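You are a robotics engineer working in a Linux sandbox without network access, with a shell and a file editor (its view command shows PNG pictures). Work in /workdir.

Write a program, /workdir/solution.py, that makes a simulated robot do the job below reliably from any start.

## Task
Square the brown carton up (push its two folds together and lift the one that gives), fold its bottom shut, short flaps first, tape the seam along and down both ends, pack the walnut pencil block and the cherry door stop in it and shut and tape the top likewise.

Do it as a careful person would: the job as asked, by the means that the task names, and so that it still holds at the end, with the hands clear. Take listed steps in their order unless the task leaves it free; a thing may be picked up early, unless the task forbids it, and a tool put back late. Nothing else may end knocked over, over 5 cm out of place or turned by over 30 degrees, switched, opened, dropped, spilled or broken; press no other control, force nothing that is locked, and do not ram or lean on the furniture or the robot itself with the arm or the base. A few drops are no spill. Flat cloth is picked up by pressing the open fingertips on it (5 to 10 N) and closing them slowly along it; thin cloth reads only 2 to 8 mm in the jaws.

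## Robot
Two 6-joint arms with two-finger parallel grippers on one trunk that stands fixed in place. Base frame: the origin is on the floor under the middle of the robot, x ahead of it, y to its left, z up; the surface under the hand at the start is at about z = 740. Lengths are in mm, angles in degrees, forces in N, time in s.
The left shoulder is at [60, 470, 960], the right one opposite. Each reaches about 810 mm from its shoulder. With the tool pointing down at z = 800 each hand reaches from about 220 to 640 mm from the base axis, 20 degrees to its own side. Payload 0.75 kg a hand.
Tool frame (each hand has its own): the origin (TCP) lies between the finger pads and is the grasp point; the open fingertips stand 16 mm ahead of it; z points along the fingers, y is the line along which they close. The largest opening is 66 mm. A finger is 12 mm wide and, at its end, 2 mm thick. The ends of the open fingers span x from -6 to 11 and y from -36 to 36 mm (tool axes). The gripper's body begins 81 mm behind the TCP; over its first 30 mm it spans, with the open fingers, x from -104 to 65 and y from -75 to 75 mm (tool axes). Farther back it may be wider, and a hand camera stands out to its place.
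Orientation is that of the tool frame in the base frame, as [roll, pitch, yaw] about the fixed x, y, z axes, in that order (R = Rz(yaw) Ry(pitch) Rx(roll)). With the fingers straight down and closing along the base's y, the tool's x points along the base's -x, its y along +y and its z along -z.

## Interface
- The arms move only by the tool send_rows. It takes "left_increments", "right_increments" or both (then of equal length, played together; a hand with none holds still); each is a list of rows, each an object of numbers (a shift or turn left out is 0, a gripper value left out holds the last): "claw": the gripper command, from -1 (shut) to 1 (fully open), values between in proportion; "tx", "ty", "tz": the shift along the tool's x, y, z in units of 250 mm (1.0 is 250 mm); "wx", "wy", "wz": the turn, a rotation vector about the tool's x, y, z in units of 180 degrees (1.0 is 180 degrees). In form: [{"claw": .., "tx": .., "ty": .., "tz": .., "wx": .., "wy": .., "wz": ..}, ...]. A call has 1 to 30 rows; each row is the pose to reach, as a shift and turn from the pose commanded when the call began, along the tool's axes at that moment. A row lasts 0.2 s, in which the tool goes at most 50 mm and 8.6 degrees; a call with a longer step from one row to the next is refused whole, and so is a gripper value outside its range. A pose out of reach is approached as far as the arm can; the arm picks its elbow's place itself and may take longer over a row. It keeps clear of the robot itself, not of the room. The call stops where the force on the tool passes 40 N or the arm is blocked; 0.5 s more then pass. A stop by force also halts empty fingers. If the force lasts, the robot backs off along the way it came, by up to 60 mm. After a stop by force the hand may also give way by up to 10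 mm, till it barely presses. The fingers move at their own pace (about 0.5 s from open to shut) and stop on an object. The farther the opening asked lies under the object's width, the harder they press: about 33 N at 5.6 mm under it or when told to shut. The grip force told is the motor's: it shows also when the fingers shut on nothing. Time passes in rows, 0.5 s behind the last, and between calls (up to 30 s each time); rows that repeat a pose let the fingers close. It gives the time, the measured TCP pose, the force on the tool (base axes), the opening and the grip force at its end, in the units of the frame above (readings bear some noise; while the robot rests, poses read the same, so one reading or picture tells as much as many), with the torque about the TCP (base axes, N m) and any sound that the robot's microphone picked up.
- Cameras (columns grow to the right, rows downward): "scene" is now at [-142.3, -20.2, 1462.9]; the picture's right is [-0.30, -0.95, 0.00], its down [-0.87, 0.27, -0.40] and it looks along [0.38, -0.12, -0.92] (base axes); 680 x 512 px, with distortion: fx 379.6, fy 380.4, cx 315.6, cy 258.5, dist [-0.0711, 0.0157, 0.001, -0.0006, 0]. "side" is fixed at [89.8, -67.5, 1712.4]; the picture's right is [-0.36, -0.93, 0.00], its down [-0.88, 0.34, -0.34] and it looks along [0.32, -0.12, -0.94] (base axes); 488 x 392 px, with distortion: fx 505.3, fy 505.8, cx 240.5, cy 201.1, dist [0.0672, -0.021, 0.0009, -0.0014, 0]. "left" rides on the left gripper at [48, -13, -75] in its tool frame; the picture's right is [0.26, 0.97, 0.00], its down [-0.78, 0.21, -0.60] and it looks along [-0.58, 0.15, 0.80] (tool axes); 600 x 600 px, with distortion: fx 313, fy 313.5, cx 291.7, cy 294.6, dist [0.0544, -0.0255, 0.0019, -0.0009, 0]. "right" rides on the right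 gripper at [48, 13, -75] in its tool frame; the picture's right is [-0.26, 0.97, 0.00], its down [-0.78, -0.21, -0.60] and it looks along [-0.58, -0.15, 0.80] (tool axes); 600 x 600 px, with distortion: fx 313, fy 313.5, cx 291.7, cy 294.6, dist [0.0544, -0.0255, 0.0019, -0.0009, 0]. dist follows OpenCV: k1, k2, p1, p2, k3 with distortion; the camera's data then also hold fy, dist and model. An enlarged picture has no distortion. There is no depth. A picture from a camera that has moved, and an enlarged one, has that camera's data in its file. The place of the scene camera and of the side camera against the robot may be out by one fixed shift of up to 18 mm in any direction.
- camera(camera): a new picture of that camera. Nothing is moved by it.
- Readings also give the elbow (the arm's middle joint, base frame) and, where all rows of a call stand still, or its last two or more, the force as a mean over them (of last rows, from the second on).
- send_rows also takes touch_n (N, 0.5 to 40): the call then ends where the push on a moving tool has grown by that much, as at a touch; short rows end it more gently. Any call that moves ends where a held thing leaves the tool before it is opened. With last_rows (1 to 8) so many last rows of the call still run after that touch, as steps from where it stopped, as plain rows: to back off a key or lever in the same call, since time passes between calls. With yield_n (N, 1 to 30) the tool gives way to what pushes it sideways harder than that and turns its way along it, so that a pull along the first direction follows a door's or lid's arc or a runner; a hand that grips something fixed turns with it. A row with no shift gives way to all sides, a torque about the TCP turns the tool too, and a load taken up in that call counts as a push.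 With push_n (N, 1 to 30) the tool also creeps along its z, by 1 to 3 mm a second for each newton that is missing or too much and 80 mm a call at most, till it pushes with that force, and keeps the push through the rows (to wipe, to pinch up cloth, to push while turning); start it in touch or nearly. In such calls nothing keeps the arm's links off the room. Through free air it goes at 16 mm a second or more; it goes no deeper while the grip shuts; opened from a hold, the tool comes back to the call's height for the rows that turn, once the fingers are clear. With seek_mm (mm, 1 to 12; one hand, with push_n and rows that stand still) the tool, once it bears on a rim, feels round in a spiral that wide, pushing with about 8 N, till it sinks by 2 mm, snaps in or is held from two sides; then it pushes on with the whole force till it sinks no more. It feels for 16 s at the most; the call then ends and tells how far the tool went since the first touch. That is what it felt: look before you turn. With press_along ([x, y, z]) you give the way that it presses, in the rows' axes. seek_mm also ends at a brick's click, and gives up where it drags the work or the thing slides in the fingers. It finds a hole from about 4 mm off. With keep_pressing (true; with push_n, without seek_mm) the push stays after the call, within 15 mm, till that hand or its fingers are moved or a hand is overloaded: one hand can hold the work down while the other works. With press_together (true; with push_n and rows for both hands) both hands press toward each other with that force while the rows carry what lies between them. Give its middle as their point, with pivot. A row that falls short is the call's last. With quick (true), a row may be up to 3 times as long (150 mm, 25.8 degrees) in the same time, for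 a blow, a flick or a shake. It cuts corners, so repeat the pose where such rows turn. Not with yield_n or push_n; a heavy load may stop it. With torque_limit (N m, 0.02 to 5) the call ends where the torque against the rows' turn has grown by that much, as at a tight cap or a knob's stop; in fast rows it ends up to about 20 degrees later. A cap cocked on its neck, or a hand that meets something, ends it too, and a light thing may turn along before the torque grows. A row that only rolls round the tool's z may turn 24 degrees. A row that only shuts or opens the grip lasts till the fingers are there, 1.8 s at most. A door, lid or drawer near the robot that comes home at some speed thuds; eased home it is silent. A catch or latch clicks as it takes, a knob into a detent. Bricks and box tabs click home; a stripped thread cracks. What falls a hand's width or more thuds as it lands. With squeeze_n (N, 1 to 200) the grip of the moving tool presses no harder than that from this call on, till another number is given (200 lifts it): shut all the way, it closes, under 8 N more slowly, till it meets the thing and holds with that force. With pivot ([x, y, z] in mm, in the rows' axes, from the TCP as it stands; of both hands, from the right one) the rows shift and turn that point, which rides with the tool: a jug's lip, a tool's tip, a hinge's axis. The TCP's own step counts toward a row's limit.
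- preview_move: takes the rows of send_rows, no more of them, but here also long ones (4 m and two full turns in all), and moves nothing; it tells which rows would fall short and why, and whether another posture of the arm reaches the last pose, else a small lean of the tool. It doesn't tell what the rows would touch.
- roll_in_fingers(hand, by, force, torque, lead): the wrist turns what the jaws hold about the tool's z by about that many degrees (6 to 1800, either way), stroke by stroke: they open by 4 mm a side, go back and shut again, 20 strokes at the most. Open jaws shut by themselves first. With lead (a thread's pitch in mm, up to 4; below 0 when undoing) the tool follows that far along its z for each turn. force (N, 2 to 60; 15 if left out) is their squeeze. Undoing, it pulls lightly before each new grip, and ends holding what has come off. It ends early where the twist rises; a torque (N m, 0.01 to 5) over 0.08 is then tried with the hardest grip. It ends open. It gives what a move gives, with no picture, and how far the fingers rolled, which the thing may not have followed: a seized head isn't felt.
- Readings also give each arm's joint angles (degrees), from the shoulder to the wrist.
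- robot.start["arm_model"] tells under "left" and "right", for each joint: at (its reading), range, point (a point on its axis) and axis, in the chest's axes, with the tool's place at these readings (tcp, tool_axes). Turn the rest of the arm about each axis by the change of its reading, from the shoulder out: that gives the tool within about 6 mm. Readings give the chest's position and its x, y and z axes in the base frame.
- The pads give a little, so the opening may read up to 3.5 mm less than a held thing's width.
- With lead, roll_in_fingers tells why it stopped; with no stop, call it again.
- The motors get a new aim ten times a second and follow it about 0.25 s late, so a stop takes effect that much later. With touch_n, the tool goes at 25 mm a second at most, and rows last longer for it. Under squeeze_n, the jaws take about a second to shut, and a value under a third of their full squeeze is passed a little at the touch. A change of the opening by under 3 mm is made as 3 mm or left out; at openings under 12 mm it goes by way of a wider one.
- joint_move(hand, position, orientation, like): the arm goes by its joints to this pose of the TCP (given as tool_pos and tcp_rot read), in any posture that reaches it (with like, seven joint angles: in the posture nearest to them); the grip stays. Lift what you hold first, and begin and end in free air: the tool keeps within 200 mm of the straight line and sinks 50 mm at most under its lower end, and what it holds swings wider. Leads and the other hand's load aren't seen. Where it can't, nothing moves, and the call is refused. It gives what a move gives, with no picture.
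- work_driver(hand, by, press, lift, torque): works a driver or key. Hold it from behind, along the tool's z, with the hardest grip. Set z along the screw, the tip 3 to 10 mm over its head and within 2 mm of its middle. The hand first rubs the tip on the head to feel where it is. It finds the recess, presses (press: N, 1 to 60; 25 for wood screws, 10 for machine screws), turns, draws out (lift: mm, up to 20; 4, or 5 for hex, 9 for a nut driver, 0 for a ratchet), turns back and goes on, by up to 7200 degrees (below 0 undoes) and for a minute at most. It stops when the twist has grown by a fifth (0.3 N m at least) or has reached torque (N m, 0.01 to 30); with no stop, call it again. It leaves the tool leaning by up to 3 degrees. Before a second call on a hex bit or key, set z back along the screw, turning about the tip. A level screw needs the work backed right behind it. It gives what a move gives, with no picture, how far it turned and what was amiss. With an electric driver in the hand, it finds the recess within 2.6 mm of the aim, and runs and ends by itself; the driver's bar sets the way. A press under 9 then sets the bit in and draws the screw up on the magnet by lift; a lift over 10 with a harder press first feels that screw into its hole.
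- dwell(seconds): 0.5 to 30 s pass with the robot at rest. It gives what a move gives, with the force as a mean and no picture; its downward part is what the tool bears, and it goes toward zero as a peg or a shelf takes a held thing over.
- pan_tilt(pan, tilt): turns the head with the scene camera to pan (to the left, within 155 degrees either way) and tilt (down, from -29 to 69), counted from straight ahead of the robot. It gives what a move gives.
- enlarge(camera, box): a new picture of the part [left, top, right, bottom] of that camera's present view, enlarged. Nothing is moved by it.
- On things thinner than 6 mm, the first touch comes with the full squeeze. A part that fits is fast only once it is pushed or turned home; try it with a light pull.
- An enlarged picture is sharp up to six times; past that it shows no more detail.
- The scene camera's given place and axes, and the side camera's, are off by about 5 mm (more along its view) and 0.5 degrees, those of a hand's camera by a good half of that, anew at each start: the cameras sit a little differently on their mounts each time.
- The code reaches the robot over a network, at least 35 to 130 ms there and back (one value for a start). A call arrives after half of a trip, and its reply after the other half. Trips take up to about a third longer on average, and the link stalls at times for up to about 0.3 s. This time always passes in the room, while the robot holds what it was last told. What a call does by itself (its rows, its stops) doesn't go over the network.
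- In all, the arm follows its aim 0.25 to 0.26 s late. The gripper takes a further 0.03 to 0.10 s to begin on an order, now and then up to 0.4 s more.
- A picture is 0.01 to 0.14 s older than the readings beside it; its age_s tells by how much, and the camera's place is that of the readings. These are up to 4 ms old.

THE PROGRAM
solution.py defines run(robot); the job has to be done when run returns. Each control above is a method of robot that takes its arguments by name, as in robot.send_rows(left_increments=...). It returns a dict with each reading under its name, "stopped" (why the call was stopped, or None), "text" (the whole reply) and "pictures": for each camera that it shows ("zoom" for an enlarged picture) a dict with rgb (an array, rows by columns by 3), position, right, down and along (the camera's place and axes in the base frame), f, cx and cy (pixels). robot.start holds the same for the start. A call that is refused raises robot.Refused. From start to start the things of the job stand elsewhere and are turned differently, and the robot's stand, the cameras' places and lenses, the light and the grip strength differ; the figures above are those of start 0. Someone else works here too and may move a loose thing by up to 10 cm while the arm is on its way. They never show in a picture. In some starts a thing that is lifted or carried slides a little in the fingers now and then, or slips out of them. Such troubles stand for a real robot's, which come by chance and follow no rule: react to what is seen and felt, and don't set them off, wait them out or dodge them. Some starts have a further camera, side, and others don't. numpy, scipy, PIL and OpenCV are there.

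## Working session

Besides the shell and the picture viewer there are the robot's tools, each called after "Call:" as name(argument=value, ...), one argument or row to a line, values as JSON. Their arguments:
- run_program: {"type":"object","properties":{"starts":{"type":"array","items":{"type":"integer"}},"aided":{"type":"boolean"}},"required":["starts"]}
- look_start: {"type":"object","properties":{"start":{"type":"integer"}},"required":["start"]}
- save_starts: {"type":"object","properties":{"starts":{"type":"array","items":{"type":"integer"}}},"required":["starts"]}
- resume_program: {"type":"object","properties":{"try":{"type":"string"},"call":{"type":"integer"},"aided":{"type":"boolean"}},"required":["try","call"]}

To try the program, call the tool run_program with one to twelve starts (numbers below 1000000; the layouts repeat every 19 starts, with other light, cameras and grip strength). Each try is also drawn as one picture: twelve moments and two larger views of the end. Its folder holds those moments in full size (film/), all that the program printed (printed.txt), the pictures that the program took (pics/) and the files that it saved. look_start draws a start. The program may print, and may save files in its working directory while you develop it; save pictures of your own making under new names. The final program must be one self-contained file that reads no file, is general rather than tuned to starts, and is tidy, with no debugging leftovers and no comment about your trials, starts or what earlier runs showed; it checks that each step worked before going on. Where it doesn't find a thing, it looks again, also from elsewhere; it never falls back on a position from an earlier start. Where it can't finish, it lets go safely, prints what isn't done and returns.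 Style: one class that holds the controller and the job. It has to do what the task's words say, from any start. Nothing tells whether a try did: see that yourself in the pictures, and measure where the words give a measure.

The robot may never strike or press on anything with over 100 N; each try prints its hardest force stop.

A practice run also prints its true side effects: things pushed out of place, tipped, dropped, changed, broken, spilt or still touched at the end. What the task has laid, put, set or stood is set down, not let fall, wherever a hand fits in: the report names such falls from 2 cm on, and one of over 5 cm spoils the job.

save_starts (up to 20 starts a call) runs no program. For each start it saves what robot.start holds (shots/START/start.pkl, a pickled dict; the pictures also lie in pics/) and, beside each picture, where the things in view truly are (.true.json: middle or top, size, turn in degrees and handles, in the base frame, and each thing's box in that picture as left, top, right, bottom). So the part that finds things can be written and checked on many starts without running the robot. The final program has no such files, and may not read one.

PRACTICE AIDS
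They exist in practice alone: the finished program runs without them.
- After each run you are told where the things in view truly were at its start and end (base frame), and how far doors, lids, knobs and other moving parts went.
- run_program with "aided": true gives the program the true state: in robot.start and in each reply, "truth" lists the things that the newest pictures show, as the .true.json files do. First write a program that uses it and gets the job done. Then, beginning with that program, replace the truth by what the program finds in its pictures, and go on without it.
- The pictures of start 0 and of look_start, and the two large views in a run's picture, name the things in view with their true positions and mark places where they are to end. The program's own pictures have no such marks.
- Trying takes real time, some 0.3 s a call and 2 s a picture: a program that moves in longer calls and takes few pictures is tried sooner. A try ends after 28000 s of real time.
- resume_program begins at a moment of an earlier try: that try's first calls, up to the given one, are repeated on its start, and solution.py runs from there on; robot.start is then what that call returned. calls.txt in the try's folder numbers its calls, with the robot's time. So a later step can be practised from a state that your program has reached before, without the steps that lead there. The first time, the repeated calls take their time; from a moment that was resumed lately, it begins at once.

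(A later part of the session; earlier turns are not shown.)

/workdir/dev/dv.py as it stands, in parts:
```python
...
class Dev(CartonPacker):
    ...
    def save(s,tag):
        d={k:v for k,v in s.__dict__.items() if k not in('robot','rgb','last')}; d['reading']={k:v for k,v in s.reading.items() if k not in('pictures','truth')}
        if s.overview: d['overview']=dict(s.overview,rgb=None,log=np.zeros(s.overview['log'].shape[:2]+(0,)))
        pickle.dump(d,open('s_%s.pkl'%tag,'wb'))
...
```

```bash
cd /workdir; cat src/p5.py; cat dev/dv.py; cat dev/b.sh
```

```text
    # ------------------------------------------------------------ squaring the carton

    def survey(self):
        self.call('pan_tilt', pan=-12, tilt=52)
        self.park()
        self.view('scene')
        for name in SEARCH:
            self.find(name)

    def expect(self, angles):
        self.things['carton'] = bent(self.things['carton'], angles)

    def fold_way(self, hand, carton):
        """A hand's poses above, beside and at its fold of the flat carton, with its tips on the table."""
        along, floor = carton['pose'][1][:, 0], carton['pose'][0] * LEVEL + TABLE * UP
        if hand == 'left':
            out = -along
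            poses = [tip_at(floor - (LONG + 3) * along, pointing(heading(along) + skew, 52, roll))
                     for skew in (10, -10, 28, -28, 42) for roll in (-90, 90)]
        else:
            out = along
            poses = [tip_at(floor + (LONG + 2 * SHORT + 3 + 17 * sin(dip) * .65) * along, pointing(heading(along) + 160, dip), 11)
                     for dip in (56, 66)]
        return self.choose(hand, ([shifted(pose, 12 * out + 35 * UP), shifted(pose, 12 * out), pose] for pose in poses),
                           ('carton', 'table', 'arm'), 0)

    def squaring_place(self):
        """The pose of the flat carton that leaves the most room for the hands, and for leaning it over."""
        best, chosen = 0., None
        for x, y in sorted(itertools.product((370, 395, 420), range(-235, 0, 15)), key=lambda at: math.dist(at, (395, -100))):
            flat = lying('carton', x, y, -90)
            merit = distance([skin(boxes_of(bent(flat, {0: shear}))) for shear in (FLAT, 145)], self.thing_boxes('carton')).min() / 25
            for hand in HANDS:
                way = merit > best + .1 and self.fold_way(hand, flat)
                merit = min(merit, self.ease(hand, way, ('carton', 'table', 'arm'), 0)) if way else 0.
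            if merit > best + .1:
                best, chosen = merit, flat['pose']
        if not chosen:
            raise RuntimeError('there is no room to square the carton')
        return chosen

    def sliding_route(self, carton, goal):
        """The poses by which the flat carton slides to a goal, well clear of the other things."""
        middle, others = middle_of(carton), self.thing_boxes('carton')
        turn, shift = turn_of(goal[1] @ carton['pose'][1].T), middle_of(dict(carton, pose=goal)) - middle
        cloud = (skin(boxes_of(carton), 25) - carton['pose'][0]) @ carton['pose'][1]
        routes = [[shifted(swung(carton['pose'], middle, turned * turn), shift * [ahead, aside, 0])
                   for ahead, aside, turned in np.vstack([np.linspace((0, 0, 0), via, 5), np.linspace(via, (1, 1, 1), 5)[1:]])]
                  for via in itertools.product((.5, 0, 1), repeat=3)]
        return max(routes, key=lambda route: np.round(np.log(np.maximum(
            distance([cloud @ R.T + p for p, R in route], others, 30.), 1)).sum()))

    def drag(self, goal):
        """Slide the flat carton under the shut fingertips; with the right hand alone if the left can't reach it."""
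        carton = self.things['carton']

        def way(hand, route, along):
            tips = [(p + along * R[:, 0]) * LEVEL + (TABLE + 3 * CARD) * UP for p, R in route]
            tips = [tips[0] + 45 * UP] + tips + [tips[-1] + 45 * UP]
            return self.choose(hand, ([tip_at(tip, pointing(-np.sign(SHOULDER[hand][1]) * bearing, dip), 11) for tip in tips]
                                      for dip in (62, 50, 40) for bearing in (70, 50, 90)), ('carton', 'table', 'arm'), 0)

        route = self.sliding_route(carton, goal)
        ways = {'left': way('left', route, -60), 'right': way('right', route, 155)}
        if not all(ways.values()):
            shift = middle_of(dict(carton, pose=goal)) - middle_of(carton)
            ways = {'right': way('right', self.sliding_route(carton, shifted(carton['pose'], shift)), SHORT)}
        if not all(ways.values()):
            raise RuntimeError('the carton is out of reach')
        for hand in ways:
            self.travel(hand, ways[hand][0], 0)
        self.still_there('carton', 8)
        self.move(10, **{hand: ways[hand][1] for hand in ways})
        felt = self.press(**dict.fromkeys(ways, -11 * UP))
        self.move(12, **{hand: [shifted(pose, felt[hand]) for pose in ways[hand][2:-1]] for hand in ways})
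        self.things['carton'] = dict(carton, pose=(goal if len(ways) > 1 else shifted(carton['pose'], shift)))
        self.relax(**{hand: ways[hand][-1] for hand in ways})
        self.park()

    def bring_near(self):
        """Bring the flat carton to where both hands reach its folds."""
        for name in SEARCH:
            self.find(name)
        goal = self.squaring_place()
        for _ in range(4):
            if self.steps(self.find('carton', shift=12., turn=6.)['pose'], goal, 15, 5) == 1:
                return
            self.drag(goal)
        raise RuntimeError('the carton does not slide into place')

    def pop_open(self):
        """Push the flat carton's folds together and lift the one that gives."""
        if self.find('carton', folds=12.)['bends'][0] > 12:
            return
        along, ways = self.things['carton']['pose'][1][:, 0], {hand: self.fold_way(hand, self.things['carton']) for hand in HANDS}
        if not all(ways.values()):
            raise RuntimeError('the folds are out of reach')
        for hand in HANDS:
            self.travel(hand, ways[hand][0], 0)
        self.still_there('carton', 4)
        self.move(8, **{hand: ways[hand][1] for hand in HANDS})
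        self.press(left=-7 * UP, right=-7 * UP)
        floor = {hand: self.tip(hand, self.pose(hand))[2] for hand in HANDS}

        def skimming(hand, height, share):
            place, R = between(*ways[hand][1:], share)
            return place * LEVEL + (self.aim(hand)[0][2] + .8 * (floor[hand] + height - self.tip(hand, self.pose(hand))[2])) * UP, R

        for heights in ((1.5, 1.5), (1.5, 3.5), (3.5, .5)):
            self.relax(4, **{hand: shifted(self.aim(hand), 4 * UP) for hand in HANDS})
            for share in (0, .2, .4, 1):
                self.move(4, **{hand: skimming(hand, height, share) for hand, height in zip(HANDS, heights)})
            start = self.aim('right')
            for force, lift in ((12, 0), (18, 9), (24, 17), (26, 26)):
                push = force * unit(360 * along + lift * UP)
                self.move(3, {'left': push, 'right': -push}, left=self.aim('left'), right=shifted(start, lift * UP))
            self.expect({0: 10})
            if self.see('carton', folds=8.) and self.things['carton']['bends'][0] > 6:
                break
            self.expect({0: FLAT})
            self.move(3, {'left': 8 * along, 'right': -8 * along}, left=self.aim('left'), right=start)
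        else:
            raise RuntimeError('no fold of the carton gives')

        def lifted(shear):
            return shifted(start, 2 * SHORT * ((cos(shear) - 1) * along + sin(shear) * UP) - 3 * UP)

        for shear, force in ((25, 15), (38, 9), (52, 5), (66, 2)):
            self.move(8, {'left': force * along, 'right': -force * along}, left=self.aim('left'), right=lifted(shear))
        self.bear(left=0 * along)
        self.relax(8, right=[lifted(shear) for shear in (55, 45, 35, 25)] + [shifted(lifted(22), 25 * along + up * UP) for up in (0, 70)])
        self.expect({0: 28})

    def lean_over(self, seconds):
        """Take the lying carton's upper right fold between the right hand's open fingers, and hold its walls
        leaning the other way for a while, so that the folds take a set."""
        carton, peak = self.things['carton'], 134.
        (origin, R), shear = carton['pose'], carton['bends'][0]
        along, braced = R[:, 0], shear < 70

        def at(angle, above=0., back=0., axes=None):
            axes = way[0][1] if axes is None else axes
            inset = 17 + min(9, (13.6 * cos(angle) - CARD) / sin(angle)) - back
            tip = origin + (LONG + 2 * SHORT * cos(angle) - inset) * along + (2 * SHORT * sin(angle) + CARD + above) * UP
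            return tip_at(tip, axes, sideways=12 * np.sign(axes[2, 1]))

        way = self.choose('right', ([at(shear, 45, 50, axes)] + [at(angle, 0, 0, axes) for angle in np.linspace(shear, peak, 5)]
                                    for skew in (170, 155, 185) for roll in (-90, 90)
                                    for axes in [pointing(heading(along) + skew, 45, roll)]), ('carton', 'arm'), 24)
        brace = braced and self.fold_way('left', carton)
        if not way or brace is None:
            raise RuntimeError('the walls are out of reach')
        if braced and self.steps(self.aim('left'), brace[2], 12, 60) > 1:
            self.travel('left', brace[0], 0)
            self.move(6, left=[shifted(pose, 3 * UP) for pose in brace[1:]])
        self.travel('right', way[0], 24)
        self.still_there('carton')
        self.move(10, right=at(shear, 6, 40))
        self.settle('right')
        self.move(6, right=[at(shear, 6, 12), at(shear)])
        for angle, force in ((shear + 10, 10), (55, 7), (72, 6), (88, 5)) if braced else ():
            push = force * unit(2 * (LONG + SHORT * cos(angle)) * along + 2 * SHORT * sin(angle) * UP)
            self.move(6, {'left': push * LEVEL, 'right': -push}, left=self.aim('left'), right=at(max(angle, shear + 10)))
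        self.bear(right=-3 * along - 20 * UP)
        self.expect({0: 90})
        if braced:
            self.relax(20, left=[shifted(self.aim('left'), up * UP - out * along) for out, up in ((12, 10), (50, 110))])
            self.park('left')
        self.move(6, {'right': -12 * UP}, right=[at(98), at(106)])
        self.move(8, {'right': -5 * UP}, right=[at(angle) for angle in np.linspace(106, peak, 5)[1:]])
        self.call('dwell', seconds=seconds)
        self.move(8, {'right': 0 * UP}, right=[at(angle, up, up) for angle, up in zip(np.linspace(peak, 90, 5), (0, 4, 8, 12, 20))])
        self.move(15, right=at(90, 60, 60))

    def square(self):
        """Bend the opened carton's folds until it stays square."""
        for attempt in range(7):
            shear = self.find('carton', folds=12., shift=12.)['bends'][0]
            if shear > 89 - attempt:
                return self.park()
            self.lean_over(float(np.clip((90 - shear) / 2, 1, 4 + attempt)))
        raise RuntimeError('the carton does not stay square')

    # ------------------------------------------------------------ turning the carton

    def free_spot(self, wanted, radius, *spared):
        """The place on the table nearest to the wanted one that has so much room around it."""
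        shifts = np.array([(x, y, 0) for x in range(-40, 41, 10) for y in range(-100, 101, 10)])
        room = distance((wanted + shifts)[:, None] + np.outer([TABLE + 15, TABLE + 35], UP), self.thing_boxes(*spared), radius)
        return wanted + shifts[np.argmin(norm(shifts * [1.5, 1, 0]) - 6 * room)]

    def standing_place(self):
        return self.free_spot(np.array([395., -150., 0.]), 160., 'carton')

    def stand_up(self):
        """Pinch the lying carton's upper near flap, lift it till it hangs, and set it down with that mouth up."""
        carton = self.find('carton', folds=2.)
        if abs(carton['pose'][1][2, 1]) > .7:
            return
        ahead = unit(carton['pose'][1][:, 1] * np.sign(carton['pose'][1][0, 1]) * LEVEL)
        left, corners = np.cross(UP, ahead), np.vstack(corners_of(carton))
        grip = max((pose[0] for pose in part_poses(carton)[4:]), key=lambda hinge: hinge @ (UP - ahead)) - 42 * ahead
        depth, axes = ((corners - grip) @ ahead).max(), frame(cos(22) * ahead + sin(22) * left, -left)
        upright = spin(-heading(ahead) * UP) @ spin(90 * left)
        end = (self.standing_place() + upright @ (grip - middle_of(carton))) * LEVEL + (TABLE + depth) * UP

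        def at(tilt, share, height):
            return tip_at((grip + share * (end - grip)) * LEVEL + height * UP, spin(-share * heading(ahead) * UP) @ spin(tilt * left) @ axes)

        start = at(22, 0, grip[2] - 6)
        self.travel('right', shifted(start, 6 * UP - 65 * ahead), FULL_OPENING)
        self.still_there('carton')
        self.move(12, right=start)
        self.move(4, opening={'right': 0.}, right=at(22, 0, grip[2] + 10))
        self.grasp('right', .8, 8)
        self.move(14, right=[at(tilt, share, TABLE + 14 + depth * sin(tilt) + 156 * cos(tilt))
                             for tilt, share in ((22, 0), (35, .25), (50, .5), (70, .8), (90, 1))])
        self.move(5, right=at(90, 1, end[2] - 2))
        self.things['carton'] = dict(carton, pose=(end + upright @ (carton['pose'][0] - grip), upright @ carton['pose'][1]))
        self.grip(right=40.)
        self.nudge(15, right=-75 * self.aim('right')[1][:, 2])
        self.park()
        if not self.see('carton', shift=15., turn=6., folds=4., flaps=6.):
            self.things['carton'] = carton
            raise RuntimeError('the carton does not stand')

    def swivel(self, bearing, place):
        """Turn and shift the shut carton on the table, stroke by stroke, between the two hands' shut fingertips."""
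        for _ in range(7):
            carton = self.find('carton', shift=12., turn=8.)
            middle, now = middle_of(carton), heading(carton['pose'][1][:, 0])
            left_over, shift = wrap(bearing - now - 60) + 60, (place - middle) * LEVEL
            if abs(left_over) < 6 and norm(shift) < 20:
                return self.park()
            strokes = [(start, np.clip(start + 1.15 * left_over, least, most), (LONG, SHORT)[k % 2] + CARD)
                       for least, most in ((45, 152), (55, 142)) for k in range(4) for start in [(now + 90 * k) % 360] if 35 < start < 160]
            for start, end, half in sorted(strokes, key=lambda s: .05 * abs(s[0] - 100) - (s[1] - s[0]) * np.sign(left_over)):
                def at(hand, share, gap, height=8.):
                    angle, side = start + share * (end - start), np.sign(SHOULDER[hand][1])
                    axes = pointing(-72 + .45 * (angle - 108), 49) if hand == 'left' else pointing(50 + .55 * (angle - 50), 42)
                    return tip_at(middle + share * shift + side * (half + gap) * toward(angle) + height * UP, axes, -6)

                shares = np.linspace(0, 1, 9)
                ways = {hand: self.choose(hand, [[at(hand, 0, 24, 70), at(hand, 0, 20)] + [at(hand, share, 0) for share in shares]
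                                                 + [at(hand, 1, 20), at(hand, 1, 30, 80)]], ('carton', 'arm'), 0) for hand in HANDS}
                if all(ways.values()):
                    break
            else:
                raise RuntimeError('the carton cannot be turned here')
            for hand in HANDS:
                self.travel(hand, ways[hand][0], 0)
            self.still_there('carton', 8)
            self.move(12, **{hand: ways[hand][1:3] for hand in HANDS})
            self.bear(left=-7 * toward(start), right=7 * toward(start))
            for first, push in ((3, 7 * toward((start + end) / 2)), (7, 7 * toward(end))):
                self.move(8, {'left': -push, 'right': push}, **{hand: ways[hand][first:first + 4] for hand in HANDS})
            self.things['carton'] = dict(carton, pose=shifted(swung(carton['pose'], middle, .87 * (end - start) * UP), shift))
            self.relax(15, **{hand: ways[hand][-2:] for hand in HANDS})
        raise RuntimeError('the carton does not turn')

    def roll_over(self):
        """Lift the carton between the open hands, and lay it on its side with its shut bottom away from the robot."""
        carton = self.find('carton', shift=12., turn=6.)
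        if carton['pose'][1][2, 1] > -.7:
            return
        middle, flaps = middle_of(carton), mouth(carton)
        left, slant = flaps['left']['out'], unit(flaps['far']['out'] - UP)
        end = self.standing_place() + (TABLE + SHORT + CARD) * UP
        top = (middle + end) / 2 * LEVEL + (TABLE + 165) * UP
        stages = [(middle + share * (top - middle), tilt) for share, tilt in ((0, 0), (.25, 0), (.5, 6), (.75, 18), (1, 35), (1, 55))]
        stages += [(top + share * (end - top), tilt) for share, tilt in ((.2, 70), (.45, 82), (.6, 90), (1, 90))]

        def at(hand, skew, place, tilt, gap=0.):
            out = np.sign(SHOULDER[hand][1]) * left
            return touching(place + (LONG + CARD + gap) * out, out, spin(tilt * left) @ frame(sin(skew) * slant - cos(skew) * out, -slant))

        ways = {hand: self.choose(hand, ([at(hand, skew, middle + 50 * UP, 0, 35), at(hand, skew, middle, 0, 20)]
                                         + [at(hand, skew, *stage) for stage in stages]
                                         + [at(hand, skew, end, 90, 22), at(hand, skew, end + 70 * UP, 90, 40)]
                                         for skew in (32, 27, 38)), ('carton', 'arm'), FULL_OPENING) for hand in HANDS}
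        if not all(ways.values()):
            raise RuntimeError('the carton cannot be rolled over here')
        for hand in HANDS:
            self.travel(hand, ways[hand][0], FULL_OPENING)
        self.still_there('carton')
        self.move(10, **{hand: ways[hand][1:3] for hand in HANDS})
        self.bear(left=-10 * left, right=10 * left)
        self.move(10, **{hand: ways[hand][3:-2] for hand in HANDS})
        self.things['carton'] = dict(carton, pose=shifted(swung(carton['pose'], middle, 90 * left), end - middle))
        self.relax(10, **{hand: ways[hand][-2:] for hand in HANDS})
        self.park()
        if not self.see('carton', shift=15., turn=6.):
            self.things['carton'] = carton
            raise RuntimeError('the carton does not lie on its side')


import pickle, base64, traceback, time
from PIL import Image
np.set_printoptions(precision=1,suppress=True,linewidth=220)
TRUE={'carton':'brown carton','pencil block':'walnut pencil block','door stop':'cherry door stop','tape gun':'red tape gun','leaflet':'carton leaflet'}
FL=['brown carton left wall']+['brown carton %s %s flap'%(w,e) for e in('bottom','top') for w in('front','back','left','right')]
def ii(v): return str(np.rint(np.asarray(v,float)).astype(int).tolist()).replace(' ','')
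class Dev(CartonPacker):
    def __init__(s,robot):
        s.n=0; s.truth={}; s.at=(0,0); s.rgb=None; s.k=0
        super().__init__(robot)
        if STATE:
            s.__dict__.update(pickle.loads(base64.b64decode(STATE)))
    def call(s,control,**a):
        s.n+=1; old=s.sounds; r=super().call(control,**a)
        if s.sounds!=old and old[-30:]!=s.sounds[-30:]: print('   ',s.n,s.sounds[len(old):][:80])
        for o in r.get('truth') or []: s.truth[o['name']]=dict(o,n=s.n)
        if control in('camera','enlarge'): s.rgb=r['pictures']['zoom' if control=='enlarge' else a['camera']]['rgb']
        if r.get('stopped'): print('STOP',s.n,r['stopped'])
        return r
    def view(s,*a,**k):
        v=super().view(*a,**k); v['rgb']=s.rgb; return v
    def overlay(s,v,th,name):
        im=v['rgb'].copy(); p=probe(v,lambda x,_:(th,s.camera_pose(v)),np.zeros(1),np.ones((1,1)))
        if p:
            for uv,t,h in zip(p['pixels'],p['along'],polish([p],np.zeros(1),1.5)[2]):
                a,b=[tuple(((uv+k*t)*16).astype(int).tolist()) for k in(-2,2)]; cv2.line(im,a,b,(0,255,255) if h>.3 else (255,0,255),1,cv2.LINE_AA,4)
        cv2.putText(im,name,(5,20),0,.6,(255,255,0),2); Image.fromarray(im).save('v%s.jpg'%name,quality=88)
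    def fitted(s,views,thing,spread):
        r=super().fitted(views,thing,spread); s.last=(views,)+r; return r
    def err(s,th):
        T=s.truth; name=th['name']; t=T.get(TRUE[name])
        if name=='carton':
            P=part_poses(th); e=[P[k][0]-T['brown carton %s wall'%w]['centre'] for k,w in((1,'back'),(2,'left'),(3,'right')) if T.get('brown carton %s wall'%w,{}).get('n',-9)>=s.n-2]
            return 'at %s yaw %d bends %s true %s err %s'%(ii(middle_of(th)),heading(th['pose'][1][:,0]),ii(th['bends']),s.angles(),' '.join(map(ii,e[-2:])))
        return 'at %s yaw %d'%(ii(th['pose'][0]),heading(th['pose'][1][:,0]))+(' err %s %d tilt %d/%d'%(ii(th['pose'][0]-t['centre']),wrap(heading(th['pose'][1][:,0])-t['yaw'],180),math.degrees(math.acos(np.clip(th['pose'][1][2,2],-1,1))),t['tilt']) if t and t['n']>=s.n-2 else '')
    def angles(s): return '['+','.join(str(round(s.truth[k]['now'])) if k in s.truth and s.truth[k]['n']>=s.n-2 else '?' for k in FL)+']'
    def see(s,name,*a,**k):
        guess=s.things[name]; ok=super().see(name,*a,**k); views,th,m=s.last
        if KEEP and (k.get('flaps',0)>5 or not ok): pickle.dump(dict(views=[dict(v,log=None) for v in views],guess=guess,k=k,errors=s.errors,true=s.angles()),open('k%04d.pkl'%s.n,'wb'))
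        print('  %d see %s %.2f%s'%(s.n,name,m,'' if ok else ' FAIL'),s.err(th))
        for v in views: s.overlay(v,th,'%04d%s'%(s.n,v['camera'][0]))
        return ok
    def see_held(s,hand,*a,**k):
        try: super().see_held(hand,*a,**k)
        finally:
            th=s.things[s.holds(hand)]; print('  %d held %.2f'%(s.n,s.last[2]),s.err(th),'in tool',ii(s.held[hand][1][0]),ii(turn_of(s.held[hand][1][1])),'pivot %d'%s.gun_pivot() if s.holds('right')=='tape gun' else '')
            for v in s.last[0]: s.overlay(v,th,'%04d%s'%(s.n,v['camera'][0]))
    def calibrate(s,c):
        super().calibrate(c); print('  cal',s.errors[:15],s.errors[15:30],s.errors[30:]); print('  ',s.err(s.things['carton']))
    def follow(s,tracks,push=None,opening=None):
        super().follow(tracks,push,opening)
        if s.step_name in TRACE and sys._getframe(1).f_code.co_name not in('travel','settle'):
            f=sys._getframe(1)
            while f.f_code.co_name in('move','nudge','bear','grip','relax','press','grasp'): f=f.f_back
            if f.f_code.co_name in QUIET: return
            if PEEK and f.f_code.co_name in PEEK:
                s.call('camera',camera='scene'); Image.fromarray(s.rgb).save('p%04d.jpg'%s.n,quality=88)
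            print('    %d %s:%d'%(s.n,f.f_code.co_name,f.f_lineno-f.f_code.co_firstlineno),*['%s%s o%s F%s w%d'%(h[0].upper(),ii(s.tip(h,s.pose(h))),ii(s.overshoot(h)),ii(s.reading[h+'_ft_force']),s.width(h)) for h in tracks],s.angles() if PEEK and f.f_code.co_name in PEEK else '')
    def save(s,tag):
        d={k:v for k,v in s.__dict__.items() if k not in('robot','rgb','last')}; d['reading']={k:v for k,v in s.reading.items() if k not in('pictures','truth')}
        if s.overview: d['overview']=dict(s.overview,rgb=None,log=np.zeros(s.overview['log'].shape[:2]+(0,)))
        pickle.dump(d,open('s_%s.pkl'%tag,'wb'))
    def go(s):
        for i,(words,*steps) in enumerate(s.plan()):
            for j,step in enumerate(steps):
                if (i,j)<s.at: continue
                s.at=(i,j); s.step_name=getattr(step,'func',step).__name__; s.save('%d_%d'%(i,j)); print('== %d_%d %s call %d t %.0f cpu %.0f'%(i,j,s.step_name,s.n,s.reading['clock'],time.process_time()))
                if (i,j)>=UNTIL: return
                try: step()
                except (RuntimeError,s.robot.Refused):
                    print(''.join(traceback.format_exc().splitlines(True)[-7:])); s.call('camera',camera='scene'); print(s.angles()); Image.fromarray(s.rgb).save('fail.jpg'); return
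        s.at=(99,0); s.save('end'); print('== end call',s.n,s.reading['clock'])
import sys
def run(robot): Dev(robot).go()
#!/bin/bash
# b.sh 'python settings' [run/state]
cd /workdir; cat src/p[1-9].py dev/dv.py > solution.py
echo "STATE=None; KEEP=1; TRACE=(); PEEK=(); QUIET=(); UNTIL=(99,0); $1" >> solution.py
if [ -n "$2" ]; then echo "STATE='$(base64 -w0 runs/$2.pkl)'" >> solution.py; python3 -c "import pickle;print('call',pickle.load(open('runs/$2.pkl','rb'))['n'])"; fi
python3 -c "import ast;ast.parse(open('/workdir/solution.py').read())"
```

```bash
cd /workdir; cat dev/dr.py dev/ds.py dev/st.py; ls dev runs | head -130 | tr '\n' ' '
```

```text
import sys,pickle,glob,traceback,time
exec(compile(''.join(open(f).read() for f in sorted(glob.glob('/workdir/src/p[1-9].py'))),'job','exec'))
np.set_printoptions(precision=1,suppress=True,linewidth=220)
LAY=pickle.load(open('/workdir/dev/lay.pkl','rb'))
def ii(v): return str(np.rint(np.asarray(v,float)).astype(int).tolist()).replace(' ','')
class Rob:
    Refused=KeyError
    def __init__(s,n): s.start={k:v for k,v in pickle.load(open(f'/workdir/shots/{n}/start.pkl','rb')).items() if k!='pictures'}
    def __getattr__(s,k): return lambda **a:dict(stopped=None,text='heard: rip snap')
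class Dry(CartonPacker):
    def __init__(s,n): super().__init__(Rob(n)); s.lay=LAY[n]; s.worst={}; s.rows=0
    def view(s,*a): return None
    def see(s,name,*a,**k): return True
    def find(s,name,**k):
        if name not in s.things: s.things[name]=lying(name,*s.lay[name])
        return s.things[name]
    def calibrate(s,c): pass
    def see_held(s,h,pivots=(0,),cameras=()):
        name,pose=s.held[h]; pv=list(pivots)
        s.held[h]=name,swung(pose,np.zeros(3),(50 if len(pv)>5 else pv[-1] if len(pv)==4 else 0)*LEFT); s.call('dwell')
    def pick(s,h,name,*a): s.target=name; super().pick(h,name,*a)
    def grasp(s,h,a,b): s.grip(**{h:0.}); s.reading[h+'_gripper_width']=(a+b)/2
    def follow(s,tracks,push=None,opening=None):
        s.opening.update(opening or {}); f=sys._getframe(1)
        while f.f_code.co_name in('move','nudge','bear','grip','relax','press','grasp','travel','park'): f=f.f_back
        key='%s:%d'%(f.f_code.co_name,f.f_lineno-f.f_code.co_firstlineno); N=max(map(len,tracks.values())); s.rows+=N+3
        for k in sorted(set(list(range(0,N,2))+[N-1])):
            for h,t in tracks.items():
                s.goal[h]=t[min(k,len(t)-1)]; s.reading[h+'_joint angles']=np.insert(s.goal[h],2,0)
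                if not s.held[h] and h in(opening or {}): s.reading[h+'_gripper_width']=s.opening[h]
            s.call('dwell')
            for h in tracks:
                q=[s.goal[h]]; m=dict(joint=leeway(q[0]),pitch=q[0][4]-4)
                m['arm']=s.clearances(h,q,s.arm_boxes(HANDS[h=='left']))[0]/2
                m['things']=s.clearances(h,q,[BASE_PLATE]+s.thing_boxes('carton',s.holds(h),getattr(s,'target',None)))[0]/2
                body=hand_skin(h,round(s.opening[h])); body=body[body[:,2]<-30]; p,R=s.pose(h)
                m['body']=distance([body@R.T+p],[TABLE_TOP]+(boxes_of(s.things['carton']) if 'carton' in s.things and CART else []))[0]/2
                for kk,v in m.items():
                    v=v*2 if kk in('arm','things','body') else v
                    if v<(LIM*2 if kk in('arm','things','body') else LIM): s.worst[(key,h[0],kk)]=min(v,s.worst.get((key,h[0],kk),99))
        s.push.update(push or {})
CART=0; LIM=5
if __name__=='__main__':
    exec(sys.argv[2] if len(sys.argv)>2 else '')
    allw={}
    for n in eval(sys.argv[1]):
        d=Dry(n); t0=time.time(); out=[]
        try:
            for words,*steps in d.plan():
                for st in steps:
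                    st(); nm=getattr(st,'func',st).__name__
                    if nm in('bring_near','stand_up','roll_over'): out.append(ii(middle_of(d.things['carton'])[:2]))
        except RuntimeError as e:
            tb=traceback.extract_tb(e.__traceback__); out.append('FAIL %s %s'%(e,['%s:%d'%(t.name,t.lineno) for t in tb[1:]]))
        print(n,'%.0fs rows %d'%(time.time()-t0,d.rows),*out)
        for k,v in d.worst.items(): allw.setdefault(k,[]).append((round(v),n))
    for k,v in allw.items(): print(*k,len(v),sorted(v)[:4])
# dry run from a saved state: ds.py run/state [until]
exec(open('/workdir/dev/st.py').read())
d=load(sys.argv[1]); until=eval(sys.argv[2]) if len(sys.argv)>2 else (99,0)
try:
    for i,(w,*steps) in enumerate(d.plan()):
        for j,st in enumerate(steps):
            if d.at<=(i,j)<until: st()
except RuntimeError as e: print('FAIL',e,['%s:%d'%(t.name,t.lineno) for t in traceback.extract_tb(e.__traceback__)[1:]])
for k,v in d.worst.items(): print(*k,round(v),end='; ')
exec(open('/workdir/dev/dr.py').read().split("CART=0; LIM=5")[0]); CART=0; LIM=5
def load(p,n=10):
    d=Dry(n); d.__dict__.update(pickle.load(open('/workdir/runs/%s.pkl'%p,'rb'))); return d
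def why(d,hand,way,spared=(),opening=None):
    Q=[d.joints_for(hand,p) for p in way]
    if any(q is None for q in Q): return 'far'
    t=d.tracks({hand:way[:1]+way},35)
    if not t: return 'no track leeway %d jump %d'%(min(map(leeway,Q)),np.abs(np.diff(Q,axis=0)).max())
    t=np.array(t[hand]); m=np.minimum(t-JOINT_RANGE[0],JOINT_RANGE[1]-t).min(0)
    return 'lee %s room %d'%(ii(m),d.clearances(hand,t,d.obstacles(hand,spared),opening).min())
dev: a1.py a2.py a3.py a4.py a5.py a6.py a7.py b.sh b1.py b2.py b3.py b4.py b5.py b6.py b7.py c1.py c2.py core.py dr.py dry.py ds.py dv.py e1.py e10.py e11.py e12.py e13.py e14.py e15.py e16.py e17.py e18.py e19.py e2.py e20.py e21.py e22.py e23.py e24.py e25.py e26.py e27.py e28.py e29.py e3.py e30.py e31.py e32.py e33.py e34.py e35.py e36.py e37.py e38.py e39.py e4.py e40.py e41.py e42.py e43.py e5.py e6.py e7.py e8.py e9.py f1.py f2.py fitk.py lay.pkl lay.py m.sh mk.sh mont.py nt.py r1.py r2.py r3.py rect.py st.py t1.py toolview.py vis.py vt.py  runs: 002_start4 003_start14 004_start14 005_start14 006_start15 007_start15 008_start15 009_start14 010_start14 011_start14 012_start15 013_start15 014_start15 015_start15 016_start15 017_start15 018_start15 019_start15 020_start15 021_start15 022_start15 023_start15 024_start15 025_start15 026_start15 027_start15 028_start15 029_start15 030_start15 031_start15 032_start15 033_start15 034_start15 035_start15 036_start15 037_start15 038_start15 039_start15 040_start15 041_start15 042_start15 043_start15 044_start15 045_start15 
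```

```bash
cd /workdir; cat runs/068_start10/printed.txt | cut -c1-220; ls runs/068_start10 | tr '\n' ' '
```

```text
== 7_0 fold_near_flap call 300 t 574 cpu 0
  301 see carton 0.80 at [398,-150,866] yaw -91 bends [87,-3,-2,81,81,3,1,0,0] true [87,-2,-1,83,83,2,1,0,0] err [7,1,0] [8,1,0]
  310 see carton 0.79 at [398,-150,866] yaw -91 bends [87,-2,-3,81,81,3,1,0,0] true [87,-2,-1,83,83,2,1,0,0] err [7,1,0] [9,1,0]
== 7_1 fold_far_flap call 317 t 613 cpu 5
  318 see carton 0.78 at [398,-150,866] yaw -93 bends [88,30,-2,87,87,3,1,1,0] true [88,62,-1,89,87,2,0,0,0] err [7,1,0] [8,1,0]
    323 fold_far_flap:6 R[469,-229,958] o[0,0,0] F[-3,-1,1] w45 [88,60,-1,89,87,2,0,0,0]
    325 fold_far_flap:7 R[471,-230,957] o[2,-1,-1] F[-2,0,0] w2 [89,60,-1,88,87,2,0,0,0]
    327 fold_far_flap:8 R[429,-227,932] o[1,1,2] F[1,0,5] w2 [90,60,69,88,88,1,1,0,0]
    330 fold_far_flap:10 R[438,-228,946] o[0,0,0] F[1,0,-1] w2 [90,60,46,88,88,1,0,0,0]
    332 fold_far_flap:11 R[439,-228,945] o[0,0,0] F[0,0,-2] w29 [90,60,37,88,88,1,0,0,0]
    334 fold_far_flap:13 R[413,-296,961] o[0,1,-2] F[3,0,-2] w29 [90,60,37,88,88,1,0,0,0]
== 7_2 shut_long_flaps call 334 t 645 cpu 8
    336 shut_long_flaps:3 L[367,-76,943] o[-1,-1,6] F[-1,0,0] w29 [90,44,37,87,86,1,0,0,0]
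    338 shut_long_flaps:4 L[406,-12,954] o[2,-1,2] F[6,-4,-2] w29 [90,38,37,86,86,1,1,0,0]
  339 see carton 0.16 FAIL at [398,-139,866] yaw -91 bends [89,31,47,89,86,3,1,1,0] true [90,38,37,86,86,1,1,0,0] err [-27,-10,0] [41,-22,0]
  341 see carton 0.80 at [397,-123,867] yaw -109 bends [89,48,40,84,84,2,1,0,0] true [90,38,37,86,86,1,1,0,0] err [7,0,1] [7,1,1]
    345 shut_long_flaps:19 R[412,-141,924] o[-4,-2,-2] F[-2,-2,13] w0 [90,38,90,90,90,0,3,0,0]
    347 shut_long_flaps:20 R[413,-141,923] o[-3,-2,-2] F[-2,-2,18] w0 [90,38,90,90,90,-1,4,0,0]
    349 shut_long_flaps:20 R[413,-141,923] o[-3,-2,0] F[-1,-2,20] w0 [90,38,90,90,90,-1,4,0,0]
  350 see carton 0.77 at [392,-111,867] yaw -115 bends [90,45,93,90,84,1,1,1,0] true [90,38,90,90,90,-1,4,0,0] err [6,1,1] [7,0,0]
    355 hold_shut:12 L[427,-43,934] o[1,0,5] F[2,-1,6] w65 [90,79,90,90,90,-2,4,0,0]
    357 hold_shut:13 L[427,-38,925] o[1,4,-3] F[2,-2,19] w65 [90,90,90,90,90,-2,4,0,0]
    359 hold_shut:13 L[427,-38,925] o[1,5,-1] F[-1,-1,23] w65 [90,90,90,90,90,-2,4,0,0]
    361 shut_long_flaps:24 R[414,-141,924] o[-1,-2,0] F[-6,-4,8] w0 [90,90,90,90,90,-2,4,0,0]
    363 shut_long_flaps:24 R[405,-168,981] o[0,-1,-2] F[1,1,-2] w0 [90,90,90,90,90,0,3,0,0]
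== 7_3 take_gun call 363 t 684 cpu 14
  364 see tape gun 0.62 at [440,-500,766] yaw 0
  369 see tape gun 0.61 at [441,-499,766] yaw 0 err [13,0,-3] 0 tilt 0/0
  373 held 0.38 at [399,-503,968] yaw -1 err [10,1,12] 3 tilt 77/78 in tool [-26,19,80] [0,-103,1] pivot 76
  375 held 0.36 at [402,-501,967] yaw -2 err [9,2,12] 0 tilt 75/76 in tool [-11,19,86] [1,-92,0] pivot 87
== 7_4 tape_half call 375 t 704 cpu 15
  376 see carton 0.83 at [392,-110,868] yaw -115 bends [90,6,87,90,90,1,1,1,0] true [90,90,90,90,90,0,3,0,0] err [6,1,2] [7,1,2]
Traceback (most recent call last):
  File "solution.py", line 1644, in go
    try: step()
         ~~~~^^
  File "solution.py", line 1523, in tape_half
    raise RuntimeError('the long flaps are not shut')
RuntimeError: the long flaps are not shut

[90,90,90,90,90,0,3,0,0]
calls.txt fail.jpg film film.png k0301.pkl k0310.pkl k0318.pkl k0339.pkl k0341.pkl k0350.pkl k0376.pkl p0323.jpg p0325.jpg p0327.jpg p0330.jpg p0332.jpg p0334.jpg p0336.jpg p0338.jpg p0345.jpg p0347.jpg p0349.jpg p0355.jpg p0357.jpg p0359.jpg p0361.jpg p0363.jpg pics printed.txt s_7_0.pkl s_7_1.pkl s_7_2.pkl s_7_3.pkl s_7_4.pkl solution.py v0301s.jpg v0310s.jpg v0318s.jpg v0339s.jpg v0341s.jpg v0350s.jpg v0364s.jpg v0369s.jpg v0373r.jpg v0375r.jpg v0376s.jpg 
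```

View /workdir/start0/pics/000_scene.png

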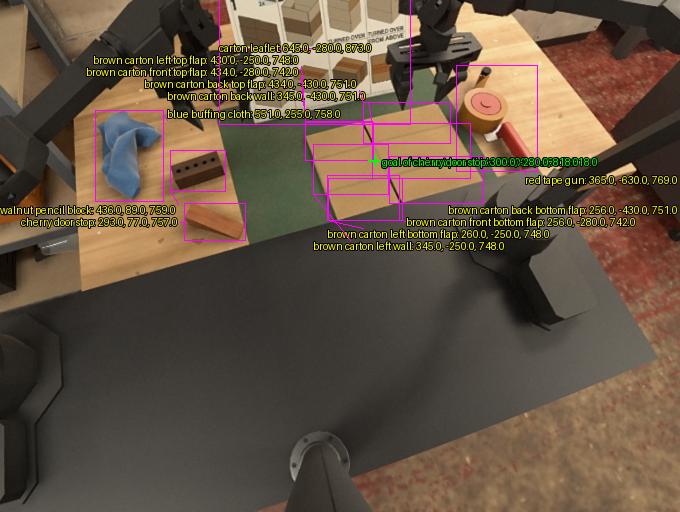

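```bash
cd /workdir; python3 - <<'E'
from PIL import Image
fs=['p0334','p0336','p0338','p0349','p0359','p0363']
ims=[Image.open('runs/068_start10/%s.jpg'%f) for f in fs]
print(ims[0].size)
W=Image.new('RGB',(1500,800))
for k,im in enumerate(ims):
    W.paste(im.crop((190,150,440,350)).resize((500,400),Image.LANCZOS),(k%3*500,k//3*400))
W.save('/tmp/m.png')
E
```

```text
(680, 512)
```

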